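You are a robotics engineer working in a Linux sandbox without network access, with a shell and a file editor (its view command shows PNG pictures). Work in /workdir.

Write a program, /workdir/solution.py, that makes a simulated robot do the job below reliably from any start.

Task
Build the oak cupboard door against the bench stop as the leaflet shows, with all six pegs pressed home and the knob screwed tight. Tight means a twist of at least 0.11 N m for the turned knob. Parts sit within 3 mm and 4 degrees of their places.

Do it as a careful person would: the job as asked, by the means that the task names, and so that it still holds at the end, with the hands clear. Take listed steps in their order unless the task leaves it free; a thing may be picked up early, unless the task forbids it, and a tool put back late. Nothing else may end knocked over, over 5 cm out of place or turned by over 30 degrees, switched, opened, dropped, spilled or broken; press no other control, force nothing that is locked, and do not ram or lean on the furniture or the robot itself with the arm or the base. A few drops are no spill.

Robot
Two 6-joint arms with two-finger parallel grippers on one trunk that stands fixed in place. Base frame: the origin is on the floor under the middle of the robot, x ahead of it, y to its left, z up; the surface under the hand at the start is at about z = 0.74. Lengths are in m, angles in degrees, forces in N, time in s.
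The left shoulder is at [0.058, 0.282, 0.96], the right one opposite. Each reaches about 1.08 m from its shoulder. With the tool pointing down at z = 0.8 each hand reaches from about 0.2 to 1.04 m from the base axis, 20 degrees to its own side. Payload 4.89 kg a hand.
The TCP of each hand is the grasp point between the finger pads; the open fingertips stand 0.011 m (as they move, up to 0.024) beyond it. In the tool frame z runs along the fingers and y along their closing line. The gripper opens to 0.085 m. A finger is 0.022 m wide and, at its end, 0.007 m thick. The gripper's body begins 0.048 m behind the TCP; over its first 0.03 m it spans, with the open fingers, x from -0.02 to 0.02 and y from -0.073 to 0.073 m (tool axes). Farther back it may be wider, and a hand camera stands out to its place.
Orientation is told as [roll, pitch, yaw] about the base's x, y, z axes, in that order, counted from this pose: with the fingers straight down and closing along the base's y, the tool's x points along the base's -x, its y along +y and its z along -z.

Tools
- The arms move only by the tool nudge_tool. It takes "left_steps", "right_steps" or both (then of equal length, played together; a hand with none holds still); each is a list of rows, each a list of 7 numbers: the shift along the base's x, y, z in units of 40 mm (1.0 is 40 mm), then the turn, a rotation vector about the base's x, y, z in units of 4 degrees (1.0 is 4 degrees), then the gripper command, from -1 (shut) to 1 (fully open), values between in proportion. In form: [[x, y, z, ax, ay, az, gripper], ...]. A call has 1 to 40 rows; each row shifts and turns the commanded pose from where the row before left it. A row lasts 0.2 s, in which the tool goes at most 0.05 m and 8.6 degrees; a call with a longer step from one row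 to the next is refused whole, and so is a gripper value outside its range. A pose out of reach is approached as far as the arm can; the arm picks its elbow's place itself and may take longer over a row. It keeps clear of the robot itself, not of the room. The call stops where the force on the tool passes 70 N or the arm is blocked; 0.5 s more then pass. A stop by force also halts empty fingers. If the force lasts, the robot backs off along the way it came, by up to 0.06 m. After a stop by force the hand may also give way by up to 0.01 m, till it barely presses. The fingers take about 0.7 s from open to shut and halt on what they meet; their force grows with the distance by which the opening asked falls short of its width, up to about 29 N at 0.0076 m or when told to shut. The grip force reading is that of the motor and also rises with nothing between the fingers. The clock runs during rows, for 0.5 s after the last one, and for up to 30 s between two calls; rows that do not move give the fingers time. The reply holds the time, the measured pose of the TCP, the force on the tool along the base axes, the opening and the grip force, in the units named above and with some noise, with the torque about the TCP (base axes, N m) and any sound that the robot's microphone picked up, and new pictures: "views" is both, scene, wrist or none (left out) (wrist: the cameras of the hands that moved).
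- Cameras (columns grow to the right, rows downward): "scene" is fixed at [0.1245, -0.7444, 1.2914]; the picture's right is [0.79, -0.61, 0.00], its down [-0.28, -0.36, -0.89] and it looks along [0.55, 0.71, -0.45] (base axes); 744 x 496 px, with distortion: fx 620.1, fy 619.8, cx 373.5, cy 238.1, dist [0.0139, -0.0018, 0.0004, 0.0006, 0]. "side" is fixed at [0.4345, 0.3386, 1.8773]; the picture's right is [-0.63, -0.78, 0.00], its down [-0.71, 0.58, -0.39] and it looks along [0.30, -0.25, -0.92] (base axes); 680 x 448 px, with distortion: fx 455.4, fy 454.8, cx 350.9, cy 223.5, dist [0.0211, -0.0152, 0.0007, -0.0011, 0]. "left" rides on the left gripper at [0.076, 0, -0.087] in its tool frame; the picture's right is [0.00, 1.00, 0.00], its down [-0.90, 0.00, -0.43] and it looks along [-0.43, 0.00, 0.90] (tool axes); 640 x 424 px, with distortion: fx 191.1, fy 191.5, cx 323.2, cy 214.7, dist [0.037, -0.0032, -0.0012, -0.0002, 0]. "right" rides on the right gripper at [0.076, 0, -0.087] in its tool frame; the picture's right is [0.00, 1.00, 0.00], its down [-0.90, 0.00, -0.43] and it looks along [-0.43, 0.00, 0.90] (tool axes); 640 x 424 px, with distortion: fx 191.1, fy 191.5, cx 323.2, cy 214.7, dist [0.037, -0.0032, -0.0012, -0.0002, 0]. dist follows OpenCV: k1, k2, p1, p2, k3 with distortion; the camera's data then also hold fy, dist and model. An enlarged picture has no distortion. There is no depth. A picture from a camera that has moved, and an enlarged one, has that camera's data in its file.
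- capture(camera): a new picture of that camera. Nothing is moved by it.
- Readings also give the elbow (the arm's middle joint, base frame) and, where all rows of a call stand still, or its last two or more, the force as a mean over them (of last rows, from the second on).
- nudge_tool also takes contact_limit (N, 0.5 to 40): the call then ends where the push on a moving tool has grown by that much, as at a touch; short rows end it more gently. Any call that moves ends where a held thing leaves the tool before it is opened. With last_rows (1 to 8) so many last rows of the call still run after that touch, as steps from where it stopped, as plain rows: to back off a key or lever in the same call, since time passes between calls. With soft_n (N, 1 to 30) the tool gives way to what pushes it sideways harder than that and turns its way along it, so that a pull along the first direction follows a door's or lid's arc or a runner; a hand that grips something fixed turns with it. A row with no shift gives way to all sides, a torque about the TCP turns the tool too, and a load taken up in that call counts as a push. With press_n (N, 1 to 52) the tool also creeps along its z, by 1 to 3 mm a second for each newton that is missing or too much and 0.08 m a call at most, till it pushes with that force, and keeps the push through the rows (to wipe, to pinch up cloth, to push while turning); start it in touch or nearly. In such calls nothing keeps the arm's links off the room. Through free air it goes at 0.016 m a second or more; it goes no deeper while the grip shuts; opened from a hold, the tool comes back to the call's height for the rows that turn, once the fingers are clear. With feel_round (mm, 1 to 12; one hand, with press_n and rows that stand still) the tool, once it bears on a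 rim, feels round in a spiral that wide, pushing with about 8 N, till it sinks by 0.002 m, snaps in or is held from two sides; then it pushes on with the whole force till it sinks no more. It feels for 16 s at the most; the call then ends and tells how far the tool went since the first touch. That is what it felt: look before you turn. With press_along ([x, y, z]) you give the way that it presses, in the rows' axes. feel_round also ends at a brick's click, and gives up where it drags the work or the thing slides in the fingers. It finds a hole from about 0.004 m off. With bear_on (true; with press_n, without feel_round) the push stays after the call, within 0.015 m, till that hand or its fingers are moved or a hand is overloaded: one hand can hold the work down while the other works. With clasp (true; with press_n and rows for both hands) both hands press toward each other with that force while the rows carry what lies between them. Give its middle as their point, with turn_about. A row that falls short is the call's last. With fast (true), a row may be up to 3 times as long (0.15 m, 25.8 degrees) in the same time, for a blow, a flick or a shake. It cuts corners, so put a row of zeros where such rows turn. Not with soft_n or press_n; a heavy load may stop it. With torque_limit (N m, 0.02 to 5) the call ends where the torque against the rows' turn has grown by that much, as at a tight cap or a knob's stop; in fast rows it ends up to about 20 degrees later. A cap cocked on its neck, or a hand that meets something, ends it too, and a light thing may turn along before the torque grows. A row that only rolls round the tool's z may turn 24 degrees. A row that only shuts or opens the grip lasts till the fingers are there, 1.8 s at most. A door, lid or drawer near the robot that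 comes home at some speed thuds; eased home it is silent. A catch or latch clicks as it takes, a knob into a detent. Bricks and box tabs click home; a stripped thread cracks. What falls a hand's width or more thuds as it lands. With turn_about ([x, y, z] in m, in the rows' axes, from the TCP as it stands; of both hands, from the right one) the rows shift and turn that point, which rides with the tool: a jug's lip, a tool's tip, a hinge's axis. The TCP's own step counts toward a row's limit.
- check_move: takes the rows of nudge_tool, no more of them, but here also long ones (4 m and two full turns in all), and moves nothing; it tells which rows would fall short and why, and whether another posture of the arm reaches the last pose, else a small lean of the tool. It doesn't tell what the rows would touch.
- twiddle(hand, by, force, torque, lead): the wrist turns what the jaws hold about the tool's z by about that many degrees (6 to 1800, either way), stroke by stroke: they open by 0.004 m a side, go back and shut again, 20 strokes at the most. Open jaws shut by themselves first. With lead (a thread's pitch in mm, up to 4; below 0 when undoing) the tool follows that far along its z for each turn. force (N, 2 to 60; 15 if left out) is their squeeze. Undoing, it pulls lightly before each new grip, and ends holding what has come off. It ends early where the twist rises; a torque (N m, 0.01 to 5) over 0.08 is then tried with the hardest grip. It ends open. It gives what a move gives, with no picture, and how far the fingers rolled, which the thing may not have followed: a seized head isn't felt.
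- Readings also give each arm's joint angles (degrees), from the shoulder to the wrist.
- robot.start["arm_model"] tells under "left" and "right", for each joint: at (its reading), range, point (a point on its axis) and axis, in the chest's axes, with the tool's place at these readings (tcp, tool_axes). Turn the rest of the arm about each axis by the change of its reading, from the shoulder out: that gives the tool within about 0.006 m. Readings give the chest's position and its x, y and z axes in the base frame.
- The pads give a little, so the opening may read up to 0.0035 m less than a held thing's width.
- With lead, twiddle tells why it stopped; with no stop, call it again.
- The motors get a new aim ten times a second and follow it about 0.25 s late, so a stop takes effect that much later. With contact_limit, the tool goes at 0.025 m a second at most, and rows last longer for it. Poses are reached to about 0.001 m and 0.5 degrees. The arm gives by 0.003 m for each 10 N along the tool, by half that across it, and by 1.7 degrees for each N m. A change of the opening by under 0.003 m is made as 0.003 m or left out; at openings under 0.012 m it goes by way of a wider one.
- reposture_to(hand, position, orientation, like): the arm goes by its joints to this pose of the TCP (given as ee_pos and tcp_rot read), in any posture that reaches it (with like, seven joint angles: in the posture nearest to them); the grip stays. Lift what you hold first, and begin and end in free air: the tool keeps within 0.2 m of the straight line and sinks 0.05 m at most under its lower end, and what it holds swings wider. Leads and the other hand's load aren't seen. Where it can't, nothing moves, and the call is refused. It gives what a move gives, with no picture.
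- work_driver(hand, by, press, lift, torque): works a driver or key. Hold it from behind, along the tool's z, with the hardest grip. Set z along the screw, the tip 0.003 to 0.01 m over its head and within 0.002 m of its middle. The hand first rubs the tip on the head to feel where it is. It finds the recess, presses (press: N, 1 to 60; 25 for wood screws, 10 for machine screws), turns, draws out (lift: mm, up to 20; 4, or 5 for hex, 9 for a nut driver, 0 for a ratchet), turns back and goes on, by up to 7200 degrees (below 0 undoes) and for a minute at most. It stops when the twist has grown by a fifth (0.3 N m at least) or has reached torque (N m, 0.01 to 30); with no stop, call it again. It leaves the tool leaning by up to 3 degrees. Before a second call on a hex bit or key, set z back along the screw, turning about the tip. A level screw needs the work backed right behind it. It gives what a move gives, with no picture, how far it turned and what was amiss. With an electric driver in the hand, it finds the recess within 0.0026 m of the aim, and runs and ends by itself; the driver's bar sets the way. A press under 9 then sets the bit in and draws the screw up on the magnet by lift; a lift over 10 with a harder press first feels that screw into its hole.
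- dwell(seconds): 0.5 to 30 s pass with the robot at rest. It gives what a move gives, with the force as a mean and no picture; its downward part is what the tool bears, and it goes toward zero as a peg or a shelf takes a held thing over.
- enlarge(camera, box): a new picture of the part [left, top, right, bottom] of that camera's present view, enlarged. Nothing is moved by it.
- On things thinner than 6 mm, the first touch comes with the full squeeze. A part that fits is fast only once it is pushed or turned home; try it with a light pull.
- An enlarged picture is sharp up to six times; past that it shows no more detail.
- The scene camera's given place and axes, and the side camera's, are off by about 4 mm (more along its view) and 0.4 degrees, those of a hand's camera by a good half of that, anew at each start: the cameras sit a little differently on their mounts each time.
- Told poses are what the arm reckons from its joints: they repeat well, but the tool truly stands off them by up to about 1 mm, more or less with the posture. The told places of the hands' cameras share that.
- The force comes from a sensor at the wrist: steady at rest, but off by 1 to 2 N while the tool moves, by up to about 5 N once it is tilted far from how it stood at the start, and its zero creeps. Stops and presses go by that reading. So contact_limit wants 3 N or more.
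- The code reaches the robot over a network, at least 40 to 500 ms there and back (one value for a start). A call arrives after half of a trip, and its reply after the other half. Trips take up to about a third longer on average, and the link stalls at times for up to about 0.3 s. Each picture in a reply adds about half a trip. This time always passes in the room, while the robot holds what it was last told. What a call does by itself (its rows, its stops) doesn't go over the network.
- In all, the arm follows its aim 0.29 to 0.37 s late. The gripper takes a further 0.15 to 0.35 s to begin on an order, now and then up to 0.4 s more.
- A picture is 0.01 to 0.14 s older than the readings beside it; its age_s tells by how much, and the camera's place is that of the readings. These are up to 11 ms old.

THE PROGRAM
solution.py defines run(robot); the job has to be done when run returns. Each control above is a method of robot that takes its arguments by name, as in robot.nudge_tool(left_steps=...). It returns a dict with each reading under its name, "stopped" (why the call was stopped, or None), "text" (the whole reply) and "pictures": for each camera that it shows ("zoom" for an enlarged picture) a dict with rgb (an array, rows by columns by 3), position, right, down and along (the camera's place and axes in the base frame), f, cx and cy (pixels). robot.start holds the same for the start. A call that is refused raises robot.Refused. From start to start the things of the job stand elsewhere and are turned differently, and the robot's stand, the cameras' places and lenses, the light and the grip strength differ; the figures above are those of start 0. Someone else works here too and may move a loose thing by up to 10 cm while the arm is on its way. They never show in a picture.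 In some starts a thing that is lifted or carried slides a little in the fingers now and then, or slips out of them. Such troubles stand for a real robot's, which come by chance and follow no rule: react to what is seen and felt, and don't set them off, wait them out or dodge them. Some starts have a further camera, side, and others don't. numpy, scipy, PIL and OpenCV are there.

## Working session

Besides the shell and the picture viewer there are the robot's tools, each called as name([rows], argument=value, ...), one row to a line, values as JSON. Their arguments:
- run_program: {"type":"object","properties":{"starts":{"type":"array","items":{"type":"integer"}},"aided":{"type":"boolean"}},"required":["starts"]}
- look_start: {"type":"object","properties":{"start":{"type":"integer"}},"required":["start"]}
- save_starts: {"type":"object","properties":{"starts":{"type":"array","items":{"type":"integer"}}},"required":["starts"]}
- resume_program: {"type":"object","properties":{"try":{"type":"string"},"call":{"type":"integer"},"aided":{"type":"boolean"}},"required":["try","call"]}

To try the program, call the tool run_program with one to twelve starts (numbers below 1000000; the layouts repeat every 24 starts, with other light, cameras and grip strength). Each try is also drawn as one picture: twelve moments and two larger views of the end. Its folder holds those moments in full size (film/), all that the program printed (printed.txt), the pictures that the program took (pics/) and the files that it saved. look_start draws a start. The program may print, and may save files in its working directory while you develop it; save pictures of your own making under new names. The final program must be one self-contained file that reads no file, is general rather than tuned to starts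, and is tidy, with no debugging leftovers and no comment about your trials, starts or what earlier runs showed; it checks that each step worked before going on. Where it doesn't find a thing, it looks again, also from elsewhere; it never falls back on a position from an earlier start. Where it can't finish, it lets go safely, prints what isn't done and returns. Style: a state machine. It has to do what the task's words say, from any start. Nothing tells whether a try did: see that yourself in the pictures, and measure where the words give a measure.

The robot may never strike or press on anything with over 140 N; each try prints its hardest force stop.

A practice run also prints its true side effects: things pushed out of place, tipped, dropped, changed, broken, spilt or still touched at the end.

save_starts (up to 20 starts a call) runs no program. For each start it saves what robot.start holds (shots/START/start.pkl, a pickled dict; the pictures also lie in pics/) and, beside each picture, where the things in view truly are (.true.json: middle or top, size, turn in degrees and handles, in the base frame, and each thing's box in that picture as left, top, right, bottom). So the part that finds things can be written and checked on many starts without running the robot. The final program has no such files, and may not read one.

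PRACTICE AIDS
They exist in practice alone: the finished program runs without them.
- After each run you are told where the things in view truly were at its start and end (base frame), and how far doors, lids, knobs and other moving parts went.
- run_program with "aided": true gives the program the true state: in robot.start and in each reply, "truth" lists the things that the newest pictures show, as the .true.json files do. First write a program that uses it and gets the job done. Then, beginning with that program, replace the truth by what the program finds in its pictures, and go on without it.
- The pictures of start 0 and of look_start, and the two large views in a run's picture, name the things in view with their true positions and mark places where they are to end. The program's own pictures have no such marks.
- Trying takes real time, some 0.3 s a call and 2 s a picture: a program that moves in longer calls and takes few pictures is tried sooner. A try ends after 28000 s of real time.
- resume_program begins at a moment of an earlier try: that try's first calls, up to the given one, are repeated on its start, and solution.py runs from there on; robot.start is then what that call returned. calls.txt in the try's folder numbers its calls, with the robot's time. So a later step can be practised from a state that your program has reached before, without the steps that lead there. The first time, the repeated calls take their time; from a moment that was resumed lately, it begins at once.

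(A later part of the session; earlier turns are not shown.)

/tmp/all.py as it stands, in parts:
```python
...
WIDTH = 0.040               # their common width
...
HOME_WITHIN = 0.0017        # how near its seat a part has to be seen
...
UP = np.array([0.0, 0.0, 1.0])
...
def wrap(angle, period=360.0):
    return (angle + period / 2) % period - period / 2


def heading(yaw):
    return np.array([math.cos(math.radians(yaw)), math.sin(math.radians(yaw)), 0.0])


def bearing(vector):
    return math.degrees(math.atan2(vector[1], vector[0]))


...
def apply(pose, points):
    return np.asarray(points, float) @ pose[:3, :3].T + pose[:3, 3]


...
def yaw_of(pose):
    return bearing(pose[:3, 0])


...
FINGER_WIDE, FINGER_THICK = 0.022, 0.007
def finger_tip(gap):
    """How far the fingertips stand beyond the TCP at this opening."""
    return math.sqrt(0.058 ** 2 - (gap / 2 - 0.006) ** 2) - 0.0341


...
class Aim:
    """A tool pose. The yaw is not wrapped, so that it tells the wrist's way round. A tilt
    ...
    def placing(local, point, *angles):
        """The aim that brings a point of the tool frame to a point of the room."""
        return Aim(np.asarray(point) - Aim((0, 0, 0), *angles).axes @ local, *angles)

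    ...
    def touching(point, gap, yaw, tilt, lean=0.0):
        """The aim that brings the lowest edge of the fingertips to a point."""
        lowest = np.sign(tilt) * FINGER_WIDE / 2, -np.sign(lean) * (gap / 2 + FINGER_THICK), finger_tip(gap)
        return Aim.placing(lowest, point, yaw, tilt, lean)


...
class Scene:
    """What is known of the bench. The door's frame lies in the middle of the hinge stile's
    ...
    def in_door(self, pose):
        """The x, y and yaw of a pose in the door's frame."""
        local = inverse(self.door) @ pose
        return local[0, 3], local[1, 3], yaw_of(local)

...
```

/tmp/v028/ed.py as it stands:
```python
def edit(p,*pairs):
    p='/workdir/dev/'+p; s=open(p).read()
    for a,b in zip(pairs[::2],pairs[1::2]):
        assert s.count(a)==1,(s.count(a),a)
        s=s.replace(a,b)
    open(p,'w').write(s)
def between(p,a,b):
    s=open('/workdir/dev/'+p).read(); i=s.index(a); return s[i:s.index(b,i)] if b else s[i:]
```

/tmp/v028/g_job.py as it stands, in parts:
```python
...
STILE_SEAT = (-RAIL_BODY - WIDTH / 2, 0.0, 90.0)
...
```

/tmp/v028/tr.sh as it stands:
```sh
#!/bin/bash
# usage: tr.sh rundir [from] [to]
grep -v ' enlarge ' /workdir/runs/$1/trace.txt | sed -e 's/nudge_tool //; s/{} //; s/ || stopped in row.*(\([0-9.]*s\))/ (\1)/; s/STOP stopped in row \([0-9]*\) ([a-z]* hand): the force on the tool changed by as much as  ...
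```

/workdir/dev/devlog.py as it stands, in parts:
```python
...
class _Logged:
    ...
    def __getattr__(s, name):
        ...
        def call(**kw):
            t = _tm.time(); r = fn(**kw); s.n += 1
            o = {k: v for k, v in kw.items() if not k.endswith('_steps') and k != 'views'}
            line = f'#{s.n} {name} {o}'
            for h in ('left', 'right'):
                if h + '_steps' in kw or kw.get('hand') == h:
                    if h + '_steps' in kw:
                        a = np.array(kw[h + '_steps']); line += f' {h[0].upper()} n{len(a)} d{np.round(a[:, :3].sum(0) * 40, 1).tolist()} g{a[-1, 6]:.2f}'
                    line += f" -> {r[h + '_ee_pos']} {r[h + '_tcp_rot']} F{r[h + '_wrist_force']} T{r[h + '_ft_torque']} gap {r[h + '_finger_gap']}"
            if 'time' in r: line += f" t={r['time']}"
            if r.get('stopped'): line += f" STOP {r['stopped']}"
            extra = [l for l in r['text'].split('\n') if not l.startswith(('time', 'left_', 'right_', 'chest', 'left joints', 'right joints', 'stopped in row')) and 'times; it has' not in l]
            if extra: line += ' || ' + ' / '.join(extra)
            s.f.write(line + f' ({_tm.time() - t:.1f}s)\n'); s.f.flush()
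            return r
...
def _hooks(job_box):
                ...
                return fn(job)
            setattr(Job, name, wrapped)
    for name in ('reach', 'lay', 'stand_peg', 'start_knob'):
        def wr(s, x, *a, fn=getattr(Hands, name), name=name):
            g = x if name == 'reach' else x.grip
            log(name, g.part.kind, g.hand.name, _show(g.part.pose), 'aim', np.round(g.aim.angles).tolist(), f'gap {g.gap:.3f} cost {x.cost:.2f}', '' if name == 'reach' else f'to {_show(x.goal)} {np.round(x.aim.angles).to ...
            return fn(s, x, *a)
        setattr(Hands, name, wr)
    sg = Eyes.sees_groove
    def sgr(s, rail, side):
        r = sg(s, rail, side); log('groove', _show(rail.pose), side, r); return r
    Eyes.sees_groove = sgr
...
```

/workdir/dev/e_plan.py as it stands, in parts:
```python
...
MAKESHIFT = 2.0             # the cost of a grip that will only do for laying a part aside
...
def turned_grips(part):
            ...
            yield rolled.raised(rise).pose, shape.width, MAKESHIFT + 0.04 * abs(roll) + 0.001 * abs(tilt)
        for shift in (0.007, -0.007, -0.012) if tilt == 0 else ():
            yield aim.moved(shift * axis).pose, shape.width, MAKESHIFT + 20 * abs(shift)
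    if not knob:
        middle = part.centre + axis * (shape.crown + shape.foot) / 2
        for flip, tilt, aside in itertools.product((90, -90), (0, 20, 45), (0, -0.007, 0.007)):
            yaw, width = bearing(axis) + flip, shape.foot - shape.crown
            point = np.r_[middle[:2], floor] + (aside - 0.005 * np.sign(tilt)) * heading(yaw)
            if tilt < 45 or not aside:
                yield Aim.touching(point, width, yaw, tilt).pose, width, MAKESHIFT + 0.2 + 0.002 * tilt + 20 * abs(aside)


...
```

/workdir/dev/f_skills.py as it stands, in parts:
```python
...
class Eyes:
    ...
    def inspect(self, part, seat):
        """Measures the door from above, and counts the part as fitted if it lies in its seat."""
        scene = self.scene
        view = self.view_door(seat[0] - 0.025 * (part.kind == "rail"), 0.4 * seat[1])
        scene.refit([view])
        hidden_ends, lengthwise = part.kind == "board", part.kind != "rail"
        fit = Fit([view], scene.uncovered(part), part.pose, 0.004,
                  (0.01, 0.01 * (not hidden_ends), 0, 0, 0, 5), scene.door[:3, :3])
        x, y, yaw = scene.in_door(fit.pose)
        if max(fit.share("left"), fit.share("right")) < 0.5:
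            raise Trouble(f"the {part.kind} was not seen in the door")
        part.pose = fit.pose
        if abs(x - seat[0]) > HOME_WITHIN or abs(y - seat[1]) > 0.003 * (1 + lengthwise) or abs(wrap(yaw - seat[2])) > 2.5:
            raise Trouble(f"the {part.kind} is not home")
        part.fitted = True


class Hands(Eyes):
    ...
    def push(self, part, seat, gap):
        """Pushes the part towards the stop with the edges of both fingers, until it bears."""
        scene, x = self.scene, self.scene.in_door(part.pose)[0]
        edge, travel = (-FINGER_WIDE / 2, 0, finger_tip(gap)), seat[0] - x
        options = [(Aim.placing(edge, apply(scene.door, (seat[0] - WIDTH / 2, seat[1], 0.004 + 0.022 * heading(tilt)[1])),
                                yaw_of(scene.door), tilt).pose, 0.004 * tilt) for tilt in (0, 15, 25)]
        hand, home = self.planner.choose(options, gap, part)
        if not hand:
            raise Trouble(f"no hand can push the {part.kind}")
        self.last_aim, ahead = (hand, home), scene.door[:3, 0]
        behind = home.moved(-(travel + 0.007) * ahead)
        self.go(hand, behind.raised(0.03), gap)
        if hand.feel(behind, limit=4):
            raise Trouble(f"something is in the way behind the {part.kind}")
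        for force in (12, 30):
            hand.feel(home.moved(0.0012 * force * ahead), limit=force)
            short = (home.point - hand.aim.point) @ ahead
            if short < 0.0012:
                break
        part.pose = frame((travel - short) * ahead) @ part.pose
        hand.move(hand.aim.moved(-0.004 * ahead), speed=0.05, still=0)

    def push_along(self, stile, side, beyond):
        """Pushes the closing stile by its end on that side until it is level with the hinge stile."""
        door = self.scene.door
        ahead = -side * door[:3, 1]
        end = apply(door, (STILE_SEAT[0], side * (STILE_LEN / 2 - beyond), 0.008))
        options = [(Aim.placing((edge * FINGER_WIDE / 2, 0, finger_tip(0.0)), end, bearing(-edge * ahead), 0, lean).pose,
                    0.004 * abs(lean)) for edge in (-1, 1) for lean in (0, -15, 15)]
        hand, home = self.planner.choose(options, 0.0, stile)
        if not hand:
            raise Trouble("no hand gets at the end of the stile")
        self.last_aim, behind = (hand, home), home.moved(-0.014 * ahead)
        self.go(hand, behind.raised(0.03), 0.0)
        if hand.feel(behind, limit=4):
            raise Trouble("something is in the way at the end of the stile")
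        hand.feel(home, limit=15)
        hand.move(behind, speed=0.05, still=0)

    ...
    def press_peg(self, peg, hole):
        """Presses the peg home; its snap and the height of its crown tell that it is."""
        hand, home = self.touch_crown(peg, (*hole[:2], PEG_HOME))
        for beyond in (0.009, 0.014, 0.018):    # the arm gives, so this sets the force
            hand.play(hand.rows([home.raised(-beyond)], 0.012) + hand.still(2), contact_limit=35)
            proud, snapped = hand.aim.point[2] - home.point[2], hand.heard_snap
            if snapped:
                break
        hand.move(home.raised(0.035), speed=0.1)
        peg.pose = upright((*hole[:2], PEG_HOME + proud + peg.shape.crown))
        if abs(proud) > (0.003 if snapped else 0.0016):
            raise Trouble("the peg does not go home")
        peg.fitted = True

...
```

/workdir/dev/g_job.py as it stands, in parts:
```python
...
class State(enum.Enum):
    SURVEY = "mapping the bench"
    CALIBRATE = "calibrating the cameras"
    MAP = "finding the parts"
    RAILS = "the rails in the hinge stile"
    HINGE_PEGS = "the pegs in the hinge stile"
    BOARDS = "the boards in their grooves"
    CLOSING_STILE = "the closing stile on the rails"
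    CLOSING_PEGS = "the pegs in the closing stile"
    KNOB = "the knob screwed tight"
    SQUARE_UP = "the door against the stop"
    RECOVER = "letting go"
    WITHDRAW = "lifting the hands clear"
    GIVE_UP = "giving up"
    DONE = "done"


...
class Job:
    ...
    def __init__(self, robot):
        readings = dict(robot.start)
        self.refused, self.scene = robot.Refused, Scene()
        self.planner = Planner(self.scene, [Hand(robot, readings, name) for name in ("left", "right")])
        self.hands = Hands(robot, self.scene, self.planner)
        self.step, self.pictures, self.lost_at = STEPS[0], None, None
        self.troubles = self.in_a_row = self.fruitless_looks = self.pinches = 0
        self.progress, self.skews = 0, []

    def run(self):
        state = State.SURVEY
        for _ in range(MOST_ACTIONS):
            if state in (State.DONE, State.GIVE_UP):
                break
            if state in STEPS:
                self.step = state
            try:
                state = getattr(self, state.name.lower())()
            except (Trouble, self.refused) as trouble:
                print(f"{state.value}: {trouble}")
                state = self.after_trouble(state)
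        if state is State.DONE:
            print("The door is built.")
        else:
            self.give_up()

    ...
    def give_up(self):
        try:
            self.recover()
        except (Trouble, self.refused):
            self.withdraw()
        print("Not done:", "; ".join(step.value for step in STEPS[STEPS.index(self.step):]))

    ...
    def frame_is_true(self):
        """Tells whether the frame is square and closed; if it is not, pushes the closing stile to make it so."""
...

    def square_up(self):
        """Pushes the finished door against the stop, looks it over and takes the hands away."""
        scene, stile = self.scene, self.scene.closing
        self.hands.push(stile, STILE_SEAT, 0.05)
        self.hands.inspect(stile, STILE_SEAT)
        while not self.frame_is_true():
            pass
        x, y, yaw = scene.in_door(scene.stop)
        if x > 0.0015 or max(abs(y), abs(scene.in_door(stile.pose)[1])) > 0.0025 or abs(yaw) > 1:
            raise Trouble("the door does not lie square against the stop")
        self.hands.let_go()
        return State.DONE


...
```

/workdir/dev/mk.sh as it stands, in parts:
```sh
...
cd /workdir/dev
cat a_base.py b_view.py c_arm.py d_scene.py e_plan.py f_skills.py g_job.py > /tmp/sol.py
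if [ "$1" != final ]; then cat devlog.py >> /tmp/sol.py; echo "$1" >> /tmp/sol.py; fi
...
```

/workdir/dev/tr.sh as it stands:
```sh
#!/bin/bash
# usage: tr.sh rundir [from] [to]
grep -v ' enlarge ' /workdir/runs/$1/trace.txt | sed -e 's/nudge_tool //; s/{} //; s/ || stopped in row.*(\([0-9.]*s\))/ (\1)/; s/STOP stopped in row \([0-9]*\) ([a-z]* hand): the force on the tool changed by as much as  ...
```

```bash
cd /workdir/dev; cat > /tmp/e.py <<'E'
from ed import *
edit('e_plan.py', '''            if tilt < 45 or not aside:
                yield Aim.touching(point, width, yaw, tilt).pose, width, MAKESHIFT + 0.2 + 0.002 * tilt + 20 * abs(aside)
''', '''            cost = MAKESHIFT + 0.2 + 0.002 * tilt + 20 * abs(aside)
            if tilt < 45 or not aside:
                yield Aim.touching(point, width, yaw, tilt).pose, width, cost
''')
edit('f_skills.py', '''        if abs(x - seat[0]) > HOME_WITHIN or abs(y - seat[1]) > 0.003 * (1 + lengthwise) or abs(wrap(yaw - seat[2])) > 2.5:
''', '''        if (abs(x - seat[0]) > HOME_WITHIN or abs(y - seat[1]) > 0.003 * (1 + lengthwise)
                or abs(wrap(yaw - seat[2])) > 2.5):
''', '''        options = [(Aim.placing(edge, apply(scene.door, (seat[0] - WIDTH / 2, seat[1], 0.004 + 0.022 * heading(tilt)[1])),
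                                yaw_of(scene.door), tilt).pose, 0.004 * tilt) for tilt in (0, 15, 25)]
''', '''        face = apply(scene.door, (seat[0] - WIDTH / 2, seat[1], 0.004))
        options = [(Aim.placing(edge, face + FINGER_WIDE * heading(tilt)[1] * UP, yaw_of(scene.door), tilt).pose,
                    0.004 * tilt) for tilt in (0, 15, 25)]
''', '''        options = [(Aim.placing((edge * FINGER_WIDE / 2, 0, finger_tip(0.0)), end, bearing(-edge * ahead), 0, lean).pose,
                    0.004 * abs(lean)) for edge in (-1, 1) for lean in (0, -15, 15)]
''', '''        edges = {bearing(-way * ahead): (way * FINGER_WIDE / 2, 0, finger_tip(0.0)) for way in (-1, 1)}
        options = [(Aim.placing(edge, end, yaw, 0, lean).pose, 0.004 * abs(lean))
                   for yaw, edge in edges.items() for lean in (0, -15, 15)]
''', '''        for beyond in (0.009, 0.014, 0.018):    # the arm gives, so this sets the force
''', '''        for beyond in (0.009, 0.014, 0.018, 0.022, 0.026):      # the arm gives, so this sets the force
''', '''            if snapped:
                break
''', '''            if snapped or (proud < 0.001 and beyond > 0.015):
                break
''')
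edit('g_job.py', between('g_job.py', '    def square_up(self):', '        x, y, yaw = scene.in_door(scene.stop)'), '''    def square_up(self):
        self.hands.push(self.scene.closing, STILE_SEAT, 0.05)
        self.hands.inspect(self.scene.closing, STILE_SEAT)
        return State.LOOK_OVER

    def look_over(self):
        """Checks that the finished door lies true against the stop, and takes the hands away."""
        scene, stile = self.scene, self.scene.closing
        if not self.frame_is_true():
            return State.LOOK_OVER
''', '''    RECOVER = "letting go"
''', '''    LOOK_OVER = "looking the door over"
    RECOVER = "letting go"
''', '''        self.refused, self.scene = robot.Refused, Scene()
''', '''        self.mishaps = (Trouble, robot.Refused, ValueError, cv2.error)     # the last two: a useless picture
        self.scene = Scene()
''', '''            except (Trouble, self.refused) as trouble:''', '''            except self.mishaps as trouble:''',
'''        except (Trouble, self.refused):''', '''        except self.mishaps:''')
E
PYTHONPATH=. python3 /tmp/e.py; awk 'length>120{print FILENAME": "FNR": "length}' [a-g]_*.py; grep -n refused [a-g]_*.py; sed -i 's/    sg = Eyes.sees_groove/    for name in ("roll", "shove"):\n        def wr2(s, part, x, fn=getattr(Hands, name), name=name):\n            log(name, part.kind, x.hand.name, _show(part.pose), "aim", np.round(x.aim.angles).tolist(), "shift", np.round(x.shift * 1000).tolist(), f"cost {x.cost:.2f}"); return fn(s, part, x)\n        setattr(Hands, name, wr2)\n    sg = Eyes.sees_groove/' devlog.py; sed -i "s/and 'times; it has' not in l\]/and 'times; it has' not in l and 'stops so far' not in l]/" devlog.py; ./mk.sh ""
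```

```text
2288 ../solution.py
```

run_program(starts=[37,39,40,41,42,43,44,45,46,47,54,57])

```text
start 37: the program ran to its end; ended at 1255 s after 469 calls; force stops 0; side effects: none; picture: runs/033_start37/film.png
truly, at the start (base frame, m): closing stile middle [0.647, -0.137, 0.755], turned -172.0 degrees; end rail middle [0.63, 0.02, 0.75], turned -24.0 degrees; middle rail middle [0.635, 0.165, 0.75], turned -90.0 degrees; end rail middle [0.623, 0.29, 0.75], turned -1.0 degrees; tongued board middle [0.57, -0.266, 0.75], turned 164.0 degrees; tongued board middle [0.567, -0.419, 0.75], turned -126.0 degrees; tongued board middle [0.665, -0.288, 0.75], turned -89.0 degrees; tongued board middle [0.68, -0.465, 0.75], turned -102.0 degrees; tongued board middle [0.746, -0.253, 0.75], turned -121.0 degrees; tongued board middle [0.777, -0.504, 0.75], turned -118.0 degrees; joint peg middle [0.687, 0.318, 0.747], turned -13.0 degrees; joint peg middle [0.731, 0.265, 0.747], turned -90.0 degrees; joint peg middle [0.716, 0.05, 0.747], turned 109.0 degrees; joint peg middle [0.827, 0.297, 0.762], turned -84.0 degrees; joint peg middle [0.831, 0.252, 0.762], turned -84.0 degrees; joint peg middle [0.821, 0.179, 0.747], turned -105.0 degrees
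truly, at the end (base frame, m): closing stile middle [0.669, -0.05, 0.755], turned 90.0 degrees; end rail middle [0.75, 0.075, 0.75], turned -90.0 degrees; middle rail middle [0.75, -0.05, 0.75], turned -90.0 degrees; end rail middle [0.75, -0.175, 0.75], turned 90.0 degrees; tongued board middle [0.789, -0.113, 0.75], turned 90.0 degrees; tongued board middle [0.75, 0.012, 0.75], turned -90.0 degrees; tongued board middle [0.79, 0.012, 0.75], turned -90.0 degrees; tongued board middle [0.709, -0.112, 0.75], turned -90.0 degrees; tongued board middle [0.749, -0.113, 0.75], turned -90.0 degrees; tongued board middle [0.71, 0.013, 0.75], turned -90.0 degrees; joint peg middle [0.674, -0.05, 0.76], turned 40.0 degrees; joint peg middle [0.674, 0.075, 0.76], turned -79.0 degrees; joint peg middle [0.826, -0.175, 0.76], turned 83.0 degrees; joint peg middle [0.826, 0.075, 0.76], turned -85.0 degrees; joint peg middle [0.826, -0.05, 0.76], turned -84.0 degrees; joint peg middle [0.674, -0.175, 0.76], turned -19.0 degrees
the rails in the hinge stile: the board is not where it was
The door is built.

start 39: the program ran to its end; ended at 1153 s after 473 calls; force stops 1, the hardest at 70 N; side effects: none; picture: runs/033_start39/film.png
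truly, at the start (base frame, m): closing stile middle [0.656, 0.108, 0.755], turned 137.0 degrees; end rail middle [0.619, 0.334, 0.75], turned -94.0 degrees; middle rail middle [0.635, 0.265, 0.75], turned -90.0 degrees; end rail middle [0.783, 0.543, 0.75], turned 130.0 degrees; tongued board middle [0.532, -0.112, 0.75], turned -82.0 degrees; tongued board middle [0.577, -0.273, 0.75], turned 8.0 degrees; tongued board middle [0.618, -0.134, 0.75], turned -100.0 degrees; tongued board middle [0.678, -0.256, 0.75], turned -102.0 degrees; tongued board middle [0.729, -0.125, 0.75], turned -28.0 degrees; tongued board middle [0.88, -0.252, 0.75], turned -104.0 degrees; joint peg middle [0.681, 0.437, 0.747], turned 10.0 degrees; joint peg middle [0.743, 0.365, 0.747], turned 84.0 degrees; joint peg middle [0.787, 0.311, 0.762], turned -90.0 degrees; joint peg middle [1.008, 0.377, 0.747], turned 87.0 degrees; joint peg middle [0.9, 0.351, 0.747], turned 146.0 degrees; joint peg middle [0.815, 0.248, 0.747], turned 39.0 degrees
truly, at the end (base frame, m): closing stile middle [0.669, 0.05, 0.755], turned 90.0 degrees; end rail middle [0.75, 0.175, 0.75], turned -90.0 degrees; middle rail middle [0.75, 0.049, 0.75], turned -90.0 degrees; end rail middle [0.75, -0.076, 0.75], turned 90.0 degrees; tongued board middle [0.79, 0.112, 0.75], turned -90.0 degrees; tongued board middle [0.75, -0.013, 0.75], turned -90.0 degrees; tongued board middle [0.79, -0.013, 0.75], turned -90.0 degrees; tongued board middle [0.71, -0.013, 0.75], turned -90.0 degrees; tongued board middle [0.75, 0.112, 0.75], turned -90.0 degrees; tongued board middle [0.71, 0.112, 0.75], turned -90.0 degrees; joint peg middle [0.674, 0.05, 0.76], turned 18.0 degrees; joint peg middle [0.826, -0.076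, 0.76], turned 80.0 degrees; joint peg middle [0.826, 0.049, 0.76], turned -90.0 degrees; joint peg middle [0.674, -0.075, 0.76], turned 61.0 degrees; joint peg middle [0.826, 0.174, 0.76], turned 126.0 degrees; joint peg middle [0.674, 0.175, 0.76], turned 25.0 degrees
The door is built.

start 40: the program ran to its end; ended at 963 s after 426 calls; force stops 0; side effects: none; picture: runs/033_start40/film.png
truly, at the start (base frame, m): closing stile middle [0.614, -0.033, 0.755], turned 64.0 degrees; end rail middle [0.592, 0.29, 0.75], turned -82.0 degrees; middle rail middle [0.62, 0.154, 0.75], turned -96.0 degrees; end rail middle [0.634, 0.498, 0.75], turned -128.0 degrees; tongued board middle [0.522, -0.241, 0.75], turned 25.0 degrees; tongued board middle [0.532, -0.423, 0.75], turned -67.0 degrees; tongued board middle [0.609, -0.269, 0.75], turned -91.0 degrees; tongued board middle [0.63, -0.44, 0.75], turned -98.0 degrees; tongued board middle [0.741, -0.225, 0.75], turned -168.0 degrees; tongued board middle [0.865, -0.407, 0.75], turned 19.0 degrees; joint peg middle [0.823, 0.373, 0.747], turned -74.0 degrees; joint peg middle [0.729, 0.29, 0.762], turned -90.0 degrees; joint peg middle [0.804, 0.186, 0.747], turned -27.0 degrees; joint peg middle [0.778, 0.419, 0.747], turned 100.0 degrees; joint peg middle [0.908, 0.268, 0.747], turned -72.0 degrees; joint peg middle [0.957, 0.234, 0.747], turned -96.0 degrees
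truly, at the end (base frame, m): closing stile middle [0.619, 0.001, 0.755], turned 90.0 degrees; end rail middle [0.7, 0.126, 0.75], turned -90.0 degrees; middle rail middle [0.7, 0.001, 0.75], turned -90.0 degrees; end rail middle [0.7, -0.124, 0.75], turned 90.0 degrees; tongued board middle [0.74, -0.062, 0.75], turned -90.0 degrees; tongued board middle [0.66, -0.061, 0.75], turned -90.0 degrees; tongued board middle [0.7, -0.061, 0.75], turned -90.0 degrees; tongued board middle [0.7, 0.064, 0.75], turned -90.0 degrees; tongued board middle [0.74, 0.063, 0.75], turned 90.0 degrees; tongued board middle [0.66, 0.064, 0.75], turned -90.0 degrees; joint peg middle [0.624, 0.001, 0.76], turned -80.0 degrees; joint peg middle [0.776, 0.0, 0.76], turned -90.0 degrees; joint peg middle [0.624, -0.124, 0.76], turned -158.0 degrees; joint peg middle [0.776, 0.125, 0.76], turned 100.0 degrees; joint peg middle [0.776, -0.125, 0.76], turned -143.0 degrees; joint peg middle [0.624, 0.126, 0.76], turned -61.0 degrees
The door is built.

start 41: the program ran to its end; ended at 1082 s after 492 calls; force stops 1, the hardest at 70 N; side effects: none; picture: runs/033_start41/film.png
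truly, at the start (base frame, m): closing stile middle [0.709, 0.089, 0.755], turned 104.0 degrees; end rail middle [0.789, 0.566, 0.75], turned 65.0 degrees; middle rail middle [0.618, 0.332, 0.75], turned -112.0 degrees; end rail middle [0.633, 0.517, 0.75], turned 174.0 degrees; tongued board middle [0.593, -0.1, 0.75], turned -108.0 degrees; tongued board middle [0.537, -0.218, 0.75], turned -89.0 degrees; tongued board middle [0.681, -0.122, 0.75], turned -82.0 degrees; tongued board middle [0.634, -0.301, 0.75], turned -101.0 degrees; tongued board middle [0.837, -0.175, 0.75], turned -90.0 degrees; tongued board middle [0.749, -0.293, 0.75], turned -66.0 degrees; joint peg middle [0.885, 0.38, 0.747], turned 6.0 degrees; joint peg middle [0.744, 0.35, 0.747], turned -86.0 degrees; joint peg middle [0.764, 0.274, 0.747], turned -66.0 degrees; joint peg middle [0.972, 0.398, 0.747], turned -140.0 degrees; joint peg middle [0.896, 0.434, 0.747], turned 146.0 degrees; joint peg middle [0.946, 0.34, 0.747], turned 122.0 degrees
truly, at the end (base frame, m): closing stile middle [0.669, 0.099, 0.755], turned 90.0 degrees; end rail middle [0.75, -0.025, 0.75], turned 90.0 degrees; middle rail middle [0.75, 0.1, 0.75], turned -90.0 degrees; end rail middle [0.75, 0.225, 0.75], turned -90.0 degrees; tongued board middle [0.79, 0.162, 0.75], turned -90.0 degrees; tongued board middle [0.75, 0.038, 0.75], turned -90.0 degrees; tongued board middle [0.79, 0.037, 0.75], turned -90.0 degrees; tongued board middle [0.71, 0.038, 0.75], turned -90.0 degrees; tongued board middle [0.75, 0.163, 0.75], turned -90.0 degrees; tongued board middle [0.71, 0.163, 0.75], turned -90.0 degrees; joint peg middle [0.826, -0.026, 0.76], turned 77.0 degrees; joint peg middle [0.674, 0.099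, 0.76], turned -58.0 degrees; joint peg middle [0.826, 0.099, 0.76], turned -125.0 degrees; joint peg middle [0.674, -0.026, 0.76], turned -121.0 degrees; joint peg middle [0.674, 0.224, 0.76], turned 148.0 degrees; joint peg middle [0.826, 0.224, 0.76], turned 122.0 degrees
the rails in the hinge stile: the rail is not where it was
The door is built.

start 42: the program ran to its end; ended at 1140 s after 496 calls; force stops 0; side effects: none; picture: runs/033_start42/film.png
truly, at the start (base frame, m): closing stile middle [0.702, 0.143, 0.755], turned -157.0 degrees; end rail middle [1.04, 0.417, 0.75], turned -169.0 degrees; middle rail middle [0.713, 0.286, 0.75], turned -83.0 degrees; end rail middle [0.754, 0.532, 0.75], turned -79.0 degrees; tongued board middle [0.626, -0.091, 0.75], turned 55.0 degrees; tongued board middle [0.595, -0.314, 0.75], turned 99.0 degrees; tongued board middle [0.826, -0.229, 0.75], turned -4.0 degrees; tongued board middle [0.698, -0.336, 0.75], turned 84.0 degrees; tongued board middle [0.748, -0.029, 0.75], turned -89.0 degrees; tongued board middle [0.914, -0.345, 0.75], turned 33.0 degrees; joint peg middle [0.838, 0.404, 0.762], turned -92.0 degrees; joint peg middle [0.743, 0.387, 0.747], turned 72.0 degrees; joint peg middle [0.936, 0.167, 0.747], turned -114.0 degrees; joint peg middle [0.88, 0.402, 0.762], turned -92.0 degrees; joint peg middle [0.878, 0.357, 0.762], turned -92.0 degrees; joint peg middle [0.859, 0.253, 0.747], turned -163.0 degrees
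truly, at the end (base frame, m): closing stile middle [0.719, 0.05, 0.755], turned 90.0 degrees; end rail middle [0.8, -0.075, 0.75], turned 90.0 degrees; middle rail middle [0.8, 0.05, 0.75], turned -90.0 degrees; end rail middle [0.8, 0.175, 0.75], turned -90.0 degrees; tongued board middle [0.84, -0.013, 0.75], turned 90.0 degrees; tongued board middle [0.8, -0.012, 0.75], turned 90.0 degrees; tongued board middle [0.8, 0.113, 0.75], turned -90.0 degrees; tongued board middle [0.76, -0.012, 0.75], turned 90.0 degrees; tongued board middle [0.84, 0.112, 0.75], turned -90.0 degrees; tongued board middle [0.76, 0.113, 0.75], turned -90.0 degrees; joint peg middle [0.876, 0.175, 0.76], turned -92.0 degrees; joint peg middle [0.876, -0.075, 0.76], turned 90.0 degrees; joint peg middle [0.724, -0.075, 0.76], turned 174.0 degrees; joint peg middle [0.724, 0.05, 0.76], turned -93.0 degrees; joint peg middle [0.876, 0.05, 0.76], turned -92.0 degrees; joint peg middle [0.724, 0.175, 0.76], turned -161.0 degrees
the rails in the hinge stile: the rail was pushed aside and has to be looked for
the pegs in the closing stile: the peg was pushed aside and has to be looked for
The door is built.

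start 43: the program ran to its end; ended at 1102 s after 482 calls; force stops 0; side effects: none; picture: runs/033_start43/film.png
truly, at the start (base frame, m): closing stile middle [0.554, -0.11, 0.755], turned 94.0 degrees; end rail middle [0.63, 0.223, 0.75], turned 53.0 degrees; middle rail middle [0.604, 0.087, 0.75], turned -83.0 degrees; end rail middle [0.66, -0.118, 0.75], turned 158.0 degrees; tongued board middle [0.583, -0.32, 0.75], turned -86.0 degrees; tongued board middle [0.576, -0.443, 0.75], turned 27.0 degrees; tongued board middle [0.652, -0.274, 0.75], turned -92.0 degrees; tongued board middle [0.675, -0.528, 0.75], turned -82.0 degrees; tongued board middle [0.823, -0.34, 0.75], turned 175.0 degrees; tongued board middle [0.827, -0.495, 0.75], turned -65.0 degrees; joint peg middle [0.845, 0.327, 0.747], turned -129.0 degrees; joint peg middle [0.747, 0.196, 0.747], turned 87.0 degrees; joint peg middle [0.779, 0.09, 0.747], turned -86.0 degrees; joint peg middle [0.941, 0.272, 0.747], turned 167.0 degrees; joint peg middle [0.935, 0.188, 0.747], turned -101.0 degrees; joint peg middle [0.862, 0.115, 0.747], turned -14.0 degrees
truly, at the end (base frame, m): closing stile middle [0.669, -0.101, 0.755], turned 90.0 degrees; end rail middle [0.75, 0.024, 0.75], turned -90.0 degrees; middle rail middle [0.75, -0.101, 0.75], turned -90.0 degrees; end rail middle [0.75, -0.226, 0.75], turned 90.0 degrees; tongued board middle [0.791, -0.163, 0.75], turned -90.0 degrees; tongued board middle [0.75, -0.039, 0.75], turned -90.0 degrees; tongued board middle [0.79, -0.038, 0.75], turned -90.0 degrees; tongued board middle [0.711, -0.164, 0.75], turned -90.0 degrees; tongued board middle [0.751, -0.164, 0.75], turned 90.0 degrees; tongued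 board middle [0.71, -0.039, 0.75], turned -90.0 degrees; joint peg middle [0.826, 0.024, 0.76], turned -115.0 degrees; joint peg middle [0.674, -0.101, 0.76], turned 95.0 degrees; joint peg middle [0.826, -0.101, 0.76], turned -180.0 degrees; joint peg middle [0.826, -0.226, 0.76], turned -161.0 degrees; joint peg middle [0.674, 0.024, 0.76], turned -125.0 degrees; joint peg middle [0.674, -0.226, 0.76], turned 67.0 degrees
The door is built.

start 44: the program ran to its end; ended at 1359 s after 506 calls; force stops 0; side effects: none; picture: runs/033_start44/film.png
truly, at the start (base frame, m): closing stile middle [0.576, 0.005, 0.755], turned 67.0 degrees; end rail middle [0.632, 0.225, 0.75], turned -91.0 degrees; middle rail middle [0.731, -0.028, 0.75], turned -166.0 degrees; end rail middle [0.631, 0.366, 0.75], turned 136.0 degrees; tongued board middle [0.603, -0.216, 0.75], turned -85.0 degrees; tongued board middle [0.576, -0.351, 0.75], turned -173.0 degrees; tongued board middle [0.665, -0.29, 0.75], turned -89.0 degrees; tongued board middle [0.64, -0.473, 0.75], turned -76.0 degrees; tongued board middle [0.736, -0.196, 0.75], turned 72.0 degrees; tongued board middle [0.745, -0.408, 0.75], turned -106.0 degrees; joint peg middle [0.831, 0.349, 0.747], turned 98.0 degrees; joint peg middle [0.749, 0.265, 0.747], turned 97.0 degrees; joint peg middle [0.755, 0.128, 0.747], turned -86.0 degrees; joint peg middle [0.925, 0.225, 0.747], turned -91.0 degrees; joint peg middle [0.821, 0.24, 0.762], turned -90.0 degrees; joint peg middle [0.861, 0.233, 0.747], turned 85.0 degrees
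truly, at the end (base frame, m): closing stile middle [0.669, -0.049, 0.755], turned 90.0 degrees; end rail middle [0.75, 0.075, 0.75], turned -90.0 degrees; middle rail middle [0.75, -0.05, 0.75], turned 90.0 degrees; end rail middle [0.75, -0.175, 0.75], turned 90.0 degrees; tongued board middle [0.789, -0.112, 0.75], turned -90.0 degrees; tongued board middle [0.749, -0.112, 0.75], turned 90.0 degrees; tongued board middle [0.79, 0.013, 0.75], turned -90.0 degrees; tongued board middle [0.71, 0.013, 0.75], turned -90.0 degrees; tongued board middle [0.75, 0.013, 0.75], turned 90.0 degrees; tongued board middle [0.709, -0.112, 0.75], turned -90.0 degrees; joint peg middle [0.674, -0.049, 0.76], turned 97.0 degrees; joint peg middle [0.674, -0.174, 0.76], turned 62.0 degrees; joint peg middle [0.826, -0.175, 0.76], turned 110.0 degrees; joint peg middle [0.826, 0.075, 0.76], turned -120.0 degrees; joint peg middle [0.826, -0.05, 0.76], turned -113.0 degrees; joint peg middle [0.674, 0.076, 0.76], turned 55.0 degrees
the rails in the hinge stile: stopped in row 20 (left hand): the held thing left the tool; the commanded pose is now the measured one
the boards in their grooves: stopped in row 6 (right hand): the held thing left the tool; the commanded pose is now the measured one
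The door is built.

start 45: the program ran to its end; ended at 1092 s after 439 calls; force stops 0; side effects: none; picture: runs/033_start45/film.png
truly, at the start (base frame, m): closing stile middle [0.561, 0.007, 0.755], turned 100.0 degrees; end rail middle [0.646, 0.252, 0.75], turned -89.0 degrees; middle rail middle [0.691, 0.015, 0.75], turned 4.0 degrees; end rail middle [0.758, 0.417, 0.75], turned -138.0 degrees; tongued board middle [0.573, -0.307, 0.75], turned 53.0 degrees; tongued board middle [0.565, -0.42, 0.75], turned 5.0 degrees; tongued board middle [0.675, -0.192, 0.75], turned -74.0 degrees; tongued board middle [0.667, -0.462, 0.75], turned -70.0 degrees; tongued board middle [0.88, -0.324, 0.75], turned -102.0 degrees; tongued board middle [0.882, -0.461, 0.75], turned -68.0 degrees; joint peg middle [0.774, 0.277, 0.762], turned -87.0 degrees; joint peg middle [0.662, 0.174, 0.747], turned -64.0 degrees; joint peg middle [0.754, 0.127, 0.747], turned 135.0 degrees; joint peg middle [0.656, 0.314, 0.747], turned -174.0 degrees; joint peg middle [0.895, 0.106, 0.747], turned -107.0 degrees; joint peg middle [0.89, 0.055, 0.747], turned -172.0 degrees
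truly, at the end (base frame, m): closing stile middle [0.669, -0.05, 0.755], turned 90.0 degrees; end rail middle [0.75, 0.075, 0.75], turned -90.0 degrees; middle rail middle [0.75, -0.05, 0.75], turned -90.0 degrees; end rail middle [0.75, -0.175, 0.75], turned 90.0 degrees; tongued board middle [0.79, 0.012, 0.75], turned 90.0 degrees; tongued board middle [0.75, 0.012, 0.75], turned -90.0 degrees; tongued board middle [0.79, -0.113, 0.75], turned -90.0 degrees; tongued board middle [0.71, -0.113, 0.75], turned -90.0 degrees; tongued board middle [0.75, -0.113, 0.75], turned -90.0 degrees; tongued board middle [0.71, 0.012, 0.75], turned -90.0 degrees; joint peg middle [0.826, -0.05, 0.76], turned -86.0 degrees; joint peg middle [0.826, -0.175, 0.76], turned 180.0 degrees; joint peg middle [0.674, -0.05, 0.76], turned 119.0 degrees; joint peg middle [0.826, 0.075, 0.76], turned 180.0 degrees; joint peg middle [0.674, 0.075, 0.76], turned -100.0 degrees; joint peg middle [0.674, -0.175, 0.76], turned 141.0 degrees
The door is built.

start 46: the program ran to its end; ended at 1034 s after 465 calls; force stops 0; side effects: none; picture: runs/033_start46/film.png
truly, at the start (base frame, m): closing stile middle [0.445, -0.063, 0.755], turned 86.0 degrees; end rail middle [0.538, 0.216, 0.75], turned -109.0 degrees; middle rail middle [0.538, -0.052, 0.75], turned 12.0 degrees; end rail middle [0.649, 0.368, 0.75], turned 96.0 degrees; tongued board middle [0.585, -0.213, 0.75], turned -90.0 degrees; tongued board middle [0.456, -0.431, 0.75], turned 175.0 degrees; tongued board middle [0.513, -0.314, 0.75], turned -68.0 degrees; tongued board middle [0.588, -0.474, 0.75], turned -73.0 degrees; tongued board middle [0.642, -0.331, 0.75], turned -71.0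 degrees; tongued board middle [0.823, -0.453, 0.75], turned -69.0 degrees; joint peg middle [0.679, 0.235, 0.762], turned -90.0 degrees; joint peg middle [0.679, 0.19, 0.762], turned -90.0 degrees; joint peg middle [0.666, -0.004, 0.747], turned 9.0 degrees; joint peg middle [0.833, 0.293, 0.747], turned 10.0 degrees; joint peg middle [0.831, 0.2, 0.747], turned 35.0 degrees; joint peg middle [0.665, 0.044, 0.747], turned -107.0 degrees
truly, at the end (base frame, m): closing stile middle [0.569, -0.1, 0.755], turned 90.0 degrees; end rail middle [0.65, 0.025, 0.75], turned -90.0 degrees; middle rail middle [0.65, -0.101, 0.75], turned 90.0 degrees; end rail middle [0.65, -0.226, 0.75], turned 90.0 degrees; tongued board middle [0.65, -0.038, 0.75], turned -90.0 degrees; tongued board middle [0.65, -0.163, 0.75], turned 90.0 degrees; tongued board middle [0.69, -0.163, 0.75], turned -90.0 degrees; tongued board middle [0.61, -0.163, 0.75], turned -90.0 degrees; tongued board middle [0.69, -0.039, 0.75], turned -90.0 degrees; tongued board middle [0.61, -0.038, 0.75], turned -90.0 degrees; joint peg middle [0.726, 0.024, 0.76], turned -89.0 degrees; joint peg middle [0.726, -0.101, 0.76], turned -90.0 degrees; joint peg middle [0.574, -0.1, 0.76], turned -19.0 degrees; joint peg middle [0.574, -0.225, 0.76], turned 0.0 degrees; joint peg middle [0.726, -0.226, 0.76], turned 80.0 degrees; joint peg middle [0.574, 0.025, 0.76], turned -79.0 degrees
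the rails in the hinge stile: the peg is not where it was
The door is built.

start 47: the program ran to its end; ended at 1141 s after 460 calls; force stops 0; side effects: none; picture: runs/033_start47/film.png
truly, at the start (base frame, m): closing stile middle [0.623, 0.008, 0.755], turned 91.0 degrees; end rail middle [0.803, 0.529, 0.75], turned -118.0 degrees; middle rail middle [0.738, 0.128, 0.75], turned 177.0 degrees; end rail middle [0.589, 0.28, 0.75], turned 167.0 degrees; tongued board middle [0.616, -0.221, 0.75], turned -28.0 degrees; tongued board middle [0.614, -0.339, 0.75], turned -43.0 degrees; tongued board middle [0.706, -0.108, 0.75], turned -75.0 degrees; tongued board middle [0.727, -0.298, 0.75], turned -99.0 degrees; tongued board middle [0.804, -0.155, 0.75], turned 148.0 degrees; tongued board middle [0.885, -0.367, 0.75], turned -134.0 degrees; joint peg middle [0.7, 0.296, 0.747], turned -133.0 degrees; joint peg middle [0.829, 0.34, 0.762], turned -90.0 degrees; joint peg middle [0.812, 0.195, 0.747], turned 108.0 degrees; joint peg middle [1.009, 0.329, 0.747], turned -81.0 degrees; joint peg middle [0.871, 0.34, 0.762], turned -90.0 degrees; joint peg middle [0.93, 0.276, 0.747], turned -17.0 degrees
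truly, at the end (base frame, m): closing stile middle [0.719, 0.049, 0.755], turned 90.0 degrees; end rail middle [0.8, -0.075, 0.75], turned 90.0 degrees; middle rail middle [0.8, 0.05, 0.75], turned -90.0 degrees; end rail middle [0.8, 0.175, 0.75], turned -90.0 degrees; tongued board middle [0.841, -0.013, 0.75], turned -90.0 degrees; tongued board middle [0.761, -0.013, 0.75], turned -90.0 degrees; tongued board middle [0.801, -0.013, 0.75], turned -90.0 degrees; tongued board middle [0.8, 0.112, 0.75], turned -90.0 degrees; tongued board middle [0.84, 0.112, 0.75], turned 90.0 degrees; tongued board middle [0.76, 0.112, 0.75], turned -90.0 degrees; joint peg middle [0.724, 0.049, 0.76], turned -139.0 degrees; joint peg middle [0.876, 0.05, 0.76], turned -91.0 degrees; joint peg middle [0.876, -0.075, 0.76], turned 82.0 degrees; joint peg middle [0.724, -0.076, 0.76], turned -106.0 degrees; joint peg middle [0.876, 0.175, 0.76], turned -90.0 degrees; joint peg middle [0.724, 0.174, 0.76], turned 41.0 degrees
The door is built.

start 54: the program ran to its end; ended at 1045 s after 484 calls; force stops 0; side effects: none; picture: runs/033_start54/film.png
truly, at the start (base frame, m): closing stile middle [0.496, 0.115, 0.755], turned 95.0 degrees; end rail middle [0.637, 0.584, 0.75], turned -88.0 degrees; middle rail middle [0.653, 0.116, 0.75], turned -42.0 degrees; end rail middle [0.577, 0.335, 0.75], turned 76.0 degrees; tongued board middle [0.473, -0.137, 0.75], turned -87.0 degrees; tongued board middle [0.605, -0.377, 0.75], turned 2.0 degrees; tongued board middle [0.598, -0.078, 0.75], turned 60.0 degrees; tongued board middle [0.567, -0.223, 0.75], turned 65.0 degrees; tongued board middle [0.764, -0.143, 0.75], turned -82.0 degrees;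 tongued board middle [0.791, -0.365, 0.75], turned -139.0 degrees; joint peg middle [0.729, 0.435, 0.762], turned -90.0 degrees; joint peg middle [0.689, 0.452, 0.747], turned -118.0 degrees; joint peg middle [0.729, 0.345, 0.762], turned -90.0 degrees; joint peg middle [0.858, 0.454, 0.747], turned 61.0 degrees; joint peg middle [0.823, 0.392, 0.747], turned -130.0 degrees; joint peg middle [0.935, 0.383, 0.747], turned -99.0 degrees
truly, at the end (base frame, m): closing stile middle [0.619, 0.101, 0.755], turned 90.0 degrees; end rail middle [0.7, -0.024, 0.75], turned 90.0 degrees; middle rail middle [0.7, 0.101, 0.75], turned -90.0 degrees; end rail middle [0.7, 0.226, 0.75], turned -90.0 degrees; tongued board middle [0.701, 0.039, 0.75], turned -90.0 degrees; tongued board middle [0.661, 0.039, 0.75], turned -90.0 degrees; tongued board middle [0.741, 0.038, 0.75], turned 90.0 degrees; tongued board middle [0.701, 0.164, 0.75], turned 90.0 degrees; tongued board middle [0.741, 0.163, 0.75], turned -90.0 degrees; tongued board middle [0.661, 0.164, 0.75], turned -90.0 degrees; joint peg middle [0.776, -0.024, 0.76], turned -90.0 degrees; joint peg middle [0.624, -0.024, 0.76], turned -82.0 degrees; joint peg middle [0.776, 0.101, 0.76], turned -90.0 degrees; joint peg middle [0.776, 0.226, 0.76], turned 60.0 degrees; joint peg middle [0.624, 0.101, 0.76], turned 60.0 degrees; joint peg middle [0.624, 0.226, 0.76], turned -55.0 degrees
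the rails in the hinge stile: stopped in row 13 (left hand): the held thing left the tool; the commanded pose is now the measured one
The door is built.

start 57: the program ran to its end; ended at 1201 s after 485 calls; force stops 0; side effects: none; picture: runs/033_start57/film.png
truly, at the start (base frame, m): closing stile middle [0.741, -0.024, 0.755], turned 93.0 degrees; end rail middle [0.686, 0.267, 0.75], turned -145.0 degrees; middle rail middle [0.604, 0.065, 0.75], turned 20.0 degrees; end rail middle [0.731, 0.534, 0.75], turned 28.0 degrees; tongued board middle [0.614, -0.208, 0.75], turned 52.0 degrees; tongued board middle [0.675, -0.36, 0.75], turned 131.0 degrees; tongued board middle [0.718, -0.242, 0.75], turned -89.0 degrees; tongued board middle [0.872, -0.511, 0.75], turned 21.0 degrees; tongued board middle [0.833, -0.219, 0.75], turned 103.0 degrees; tongued board middle [0.949, -0.339, 0.75], turned 145.0 degrees; joint peg middle [0.952, 0.434, 0.747], turned -35.0 degrees; joint peg middle [0.933, 0.165, 0.747], turned -56.0 degrees; joint peg middle [0.828, 0.173, 0.747], turned 51.0 degrees; joint peg middle [0.84, 0.388, 0.747], turned -66.0 degrees; joint peg middle [1.07, 0.207, 0.747], turned -64.0 degrees; joint peg middle [0.908, 0.249, 0.747], turned -38.0 degrees
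truly, at the end (base frame, m): closing stile middle [0.719, 0.0, 0.755], turned 90.0 degrees; end rail middle [0.8, 0.125, 0.75], turned -90.0 degrees; middle rail middle [0.8, 0.0, 0.75], turned 90.0 degrees; end rail middle [0.8, -0.125, 0.75], turned 90.0 degrees; tongued board middle [0.839, -0.063, 0.75], turned 90.0 degrees; tongued board middle [0.8, 0.062, 0.75], turned 90.0 degrees; tongued board middle [0.84, 0.062, 0.75], turned -90.0 degrees; tongued board middle [0.76, 0.063, 0.75], turned -90.0 degrees; tongued board middle [0.799, -0.062, 0.75], turned 90.0 degrees; tongued board middle [0.759, -0.062, 0.75], turned 90.0 degrees; joint peg middle [0.876, 0.124, 0.76], turned 82.0 degrees; joint peg middle [0.724, 0.0, 0.76], turned -118.0 degrees; joint peg middle [0.876, -0.001, 0.76], turned -94.0 degrees; joint peg middle [0.876, -0.126, 0.76], turned 100.0 degrees; joint peg middle [0.724, 0.125, 0.76], turned -37.0 degrees; joint peg middle [0.724, -0.125, 0.76], turned -23.0 degrees
the rails in the hinge stile: the peg is not where it was
The door is built.
```

```bash
cd /workdir; mkdir -p dev/v033; cp dev/[a-g]_*.py dev/v033/; cd dev; for r in 033_start39 033_start41; do W=230 ./tr.sh $r | grep -m1 -B6 -A3 "70 N\|hardest" | cut -c1-230; echo; done; grep -h -A9 '>> roll' ../runs/033_*/trace.txt | grep '^>> \(roll\|fit peg\|!!\)' | cut -c1-150; grep -h '>> shove' ../runs/033_*/trace.txt
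```

```text
#159 {cl4} L n1 d[-0.2,0.1,-8.9] g-1.00 -> [0.8253,0.049,0.803] [0.0,0.2,0.1] F[0.0,0.4,3.1] gap 0.0132 t=318.6
#160 {cl18} L n1 d[-0.1,0.2,-7.2] g-1.00 -> [0.8255,0.0492,0.7972] [0.1,0.1,-0.4] F[-0.6,1.3,5.0] gap 0.0132 t=319.8
#161 L n1 d[0.0,0.0,0.0] g-0.43 -> [0.8255,0.0492,0.7971] [0.1,0.1,-0.4] F[1.1,0.2,1.0] gap 0.0235 t=321.7
>> STATE hinge_pegs real 337
#162 L n4 d[0.2,-0.4,32.4] g-1.00 -> [0.8254,0.049,0.8276] [0.1,0.1,0.1] F[0.6,0.0,0.2] gap 0.0 t=323.4
#163 {cl4} L n2 d[0.1,-0.1,-34.6] g-1.00 -> [0.8251,0.0488,0.8092] [0.1,0.1,0.1] F[0.4,-0.5,0.4] gap 0.0 t=325.3 TOUCH
#164 {cl35} L n11 d[0.5,-0.1,-17.4] g-1.00 -> [0.8272,0.0483,0.8019] [0.0,-0.1,0.1] F[0.0,-0.2,1.2] gap 0.0 t=328.2 STOP stopped in row 11 (left hand): the force on the tool passed its limit at 70 N (the readings are from after th
#165 L n3 d[-1.6,0.4,33.9] g-1.00 -> [0.826,0.0486,0.8356] [0.0,-0.1,0.1] F[0.4,-0.6,0.3] gap 0.0 t=329.7
>> STATE hinge_pegs real 346
>> stand_peg peg left (742.3 354.6 6.6 y84.6 p-0 r0) aim [-95.0,-45.0,0.0] gap 0.024 cost 0.60 to (825.9 -76.3 36.0 y80.0 p90 r0) [-100.0,45.0,-0.0]

#404 {cl18} L n1 d[-0.1,0.1,-7.3] g-1.00 -> [0.6776,0.079,0.7899] [-0.3,-44.9,100.2] F[-1.9,2.1,8.0] gap 0.0132 t=758.0
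#405 L n1 d[0.0,0.0,0.0] g-0.43 -> [0.6779,0.0787,0.7885] [-0.3,-44.9,100.2] F[-0.9,1.1,3.6] gap 0.024 t=759.3
>> STATE closing_pegs real 834
#406 L n10 d[-3.3,18.9,40.0] g-1.00 -> [0.6748,0.0971,0.8285] [-0.1,0.1,100.3] F[-0.3,-0.2,-0.7] gap 0.0 t=762.1
#407 {cl4} L n2 d[-0.1,0.2,-35.0] g-1.00 -> [0.6748,0.0972,0.8085] [-0.1,0.1,100.3] F[-0.2,-0.1,0.0] gap 0.0 t=763.9 TOUCH
#408 {cl35} L n11 d[-0.3,0.4,-17.1] g-1.00 -> [0.675,0.0973,0.805] [-0.2,0.0,99.8] F[-7.1,3.1,28.0] gap 0.0 t=766.8
#409 {cl35} L n6 d[0.0,0.0,-5.0] g-1.00 -> [0.6749,0.0978,0.8014] [0.0,0.0,99.8] F[-1.6,0.7,2.2] gap 0.0 t=768.0 STOP stopped in row 3 (left hand): the force on the tool passed its limit at 70 N (the readings are from after the st
#410 L n3 d[-0.4,-0.2,34.0] g-1.00 -> [0.675,0.0975,0.835] [-0.1,0.1,99.8] F[-0.6,-0.3,-0.2] gap 0.0 t=769.3
>> STATE closing_pegs real 854
>> lay peg left (905.1 426.8 6.6 y146.2 p-0 r0) aim [146.0,0.0,0.0] gap 0.024 cost 0.21 to (700.0 370.0 6.3 y135.0 p-0 r0) [135.0,0.0,0.0]

>> roll peg left (830.7 175.1 6.6 y165.5 p-0 r0) aim [-105.0, 0.0, 0.0] shift [-1.0, -4.0, 0.0] cost 0.44
>> fit peg v 393 (829.7 172.0 6.6 y166.5 p-0 r0) d [0.0, 0.8, 0.0] h0.98 s1.00
>> roll peg left (829.7 172.0 6.6 y166.5 p-0 r0) aim [-104.0, 0.0, 0.0] shift [-1.0, -4.0, 0.0] cost 0.39
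>> fit peg v 398 (828.2 168.2 6.6 y166.1 p-0 r0) d [-0.6, 0.1, 0.0] h0.96 s1.00
>> roll peg left (828.2 168.2 6.6 y166.1 p-0 r0) aim [-104.0, 0.0, 0.0] shift [-2.0, -9.0, 0.0] cost 0.28
>> fit peg v 403 (826.7 161.0 6.6 y165.8 p-0 r0) d [0.7, 1.5, 0.0] h0.96 s1.00
>> roll peg left (902.8 240.2 6.6 y53.4 p-0 r0) aim [-37.0, 0.0, 0.0] shift [3.0, -2.0, 0.0] cost 1.03
>> fit peg v 427 (906.0 238.3 6.6 y52.1 p-0 r0) d [0.0, 0.5, 0.0] h0.96 s1.00
>> shove rail left (1040.0 415.4 0.0 y100.9 p-0 r0) aim [-30.0, 35.0, 0.0] shift [-40.0, -69.0, 0.0] cost 1.66
>> shove peg left (939.4 174.9 6.6 y-112.1 p-0 r0) aim [-90.0, 45.0, 0.0] shift [0.0, 80.0, 0.0] cost 1.30
```

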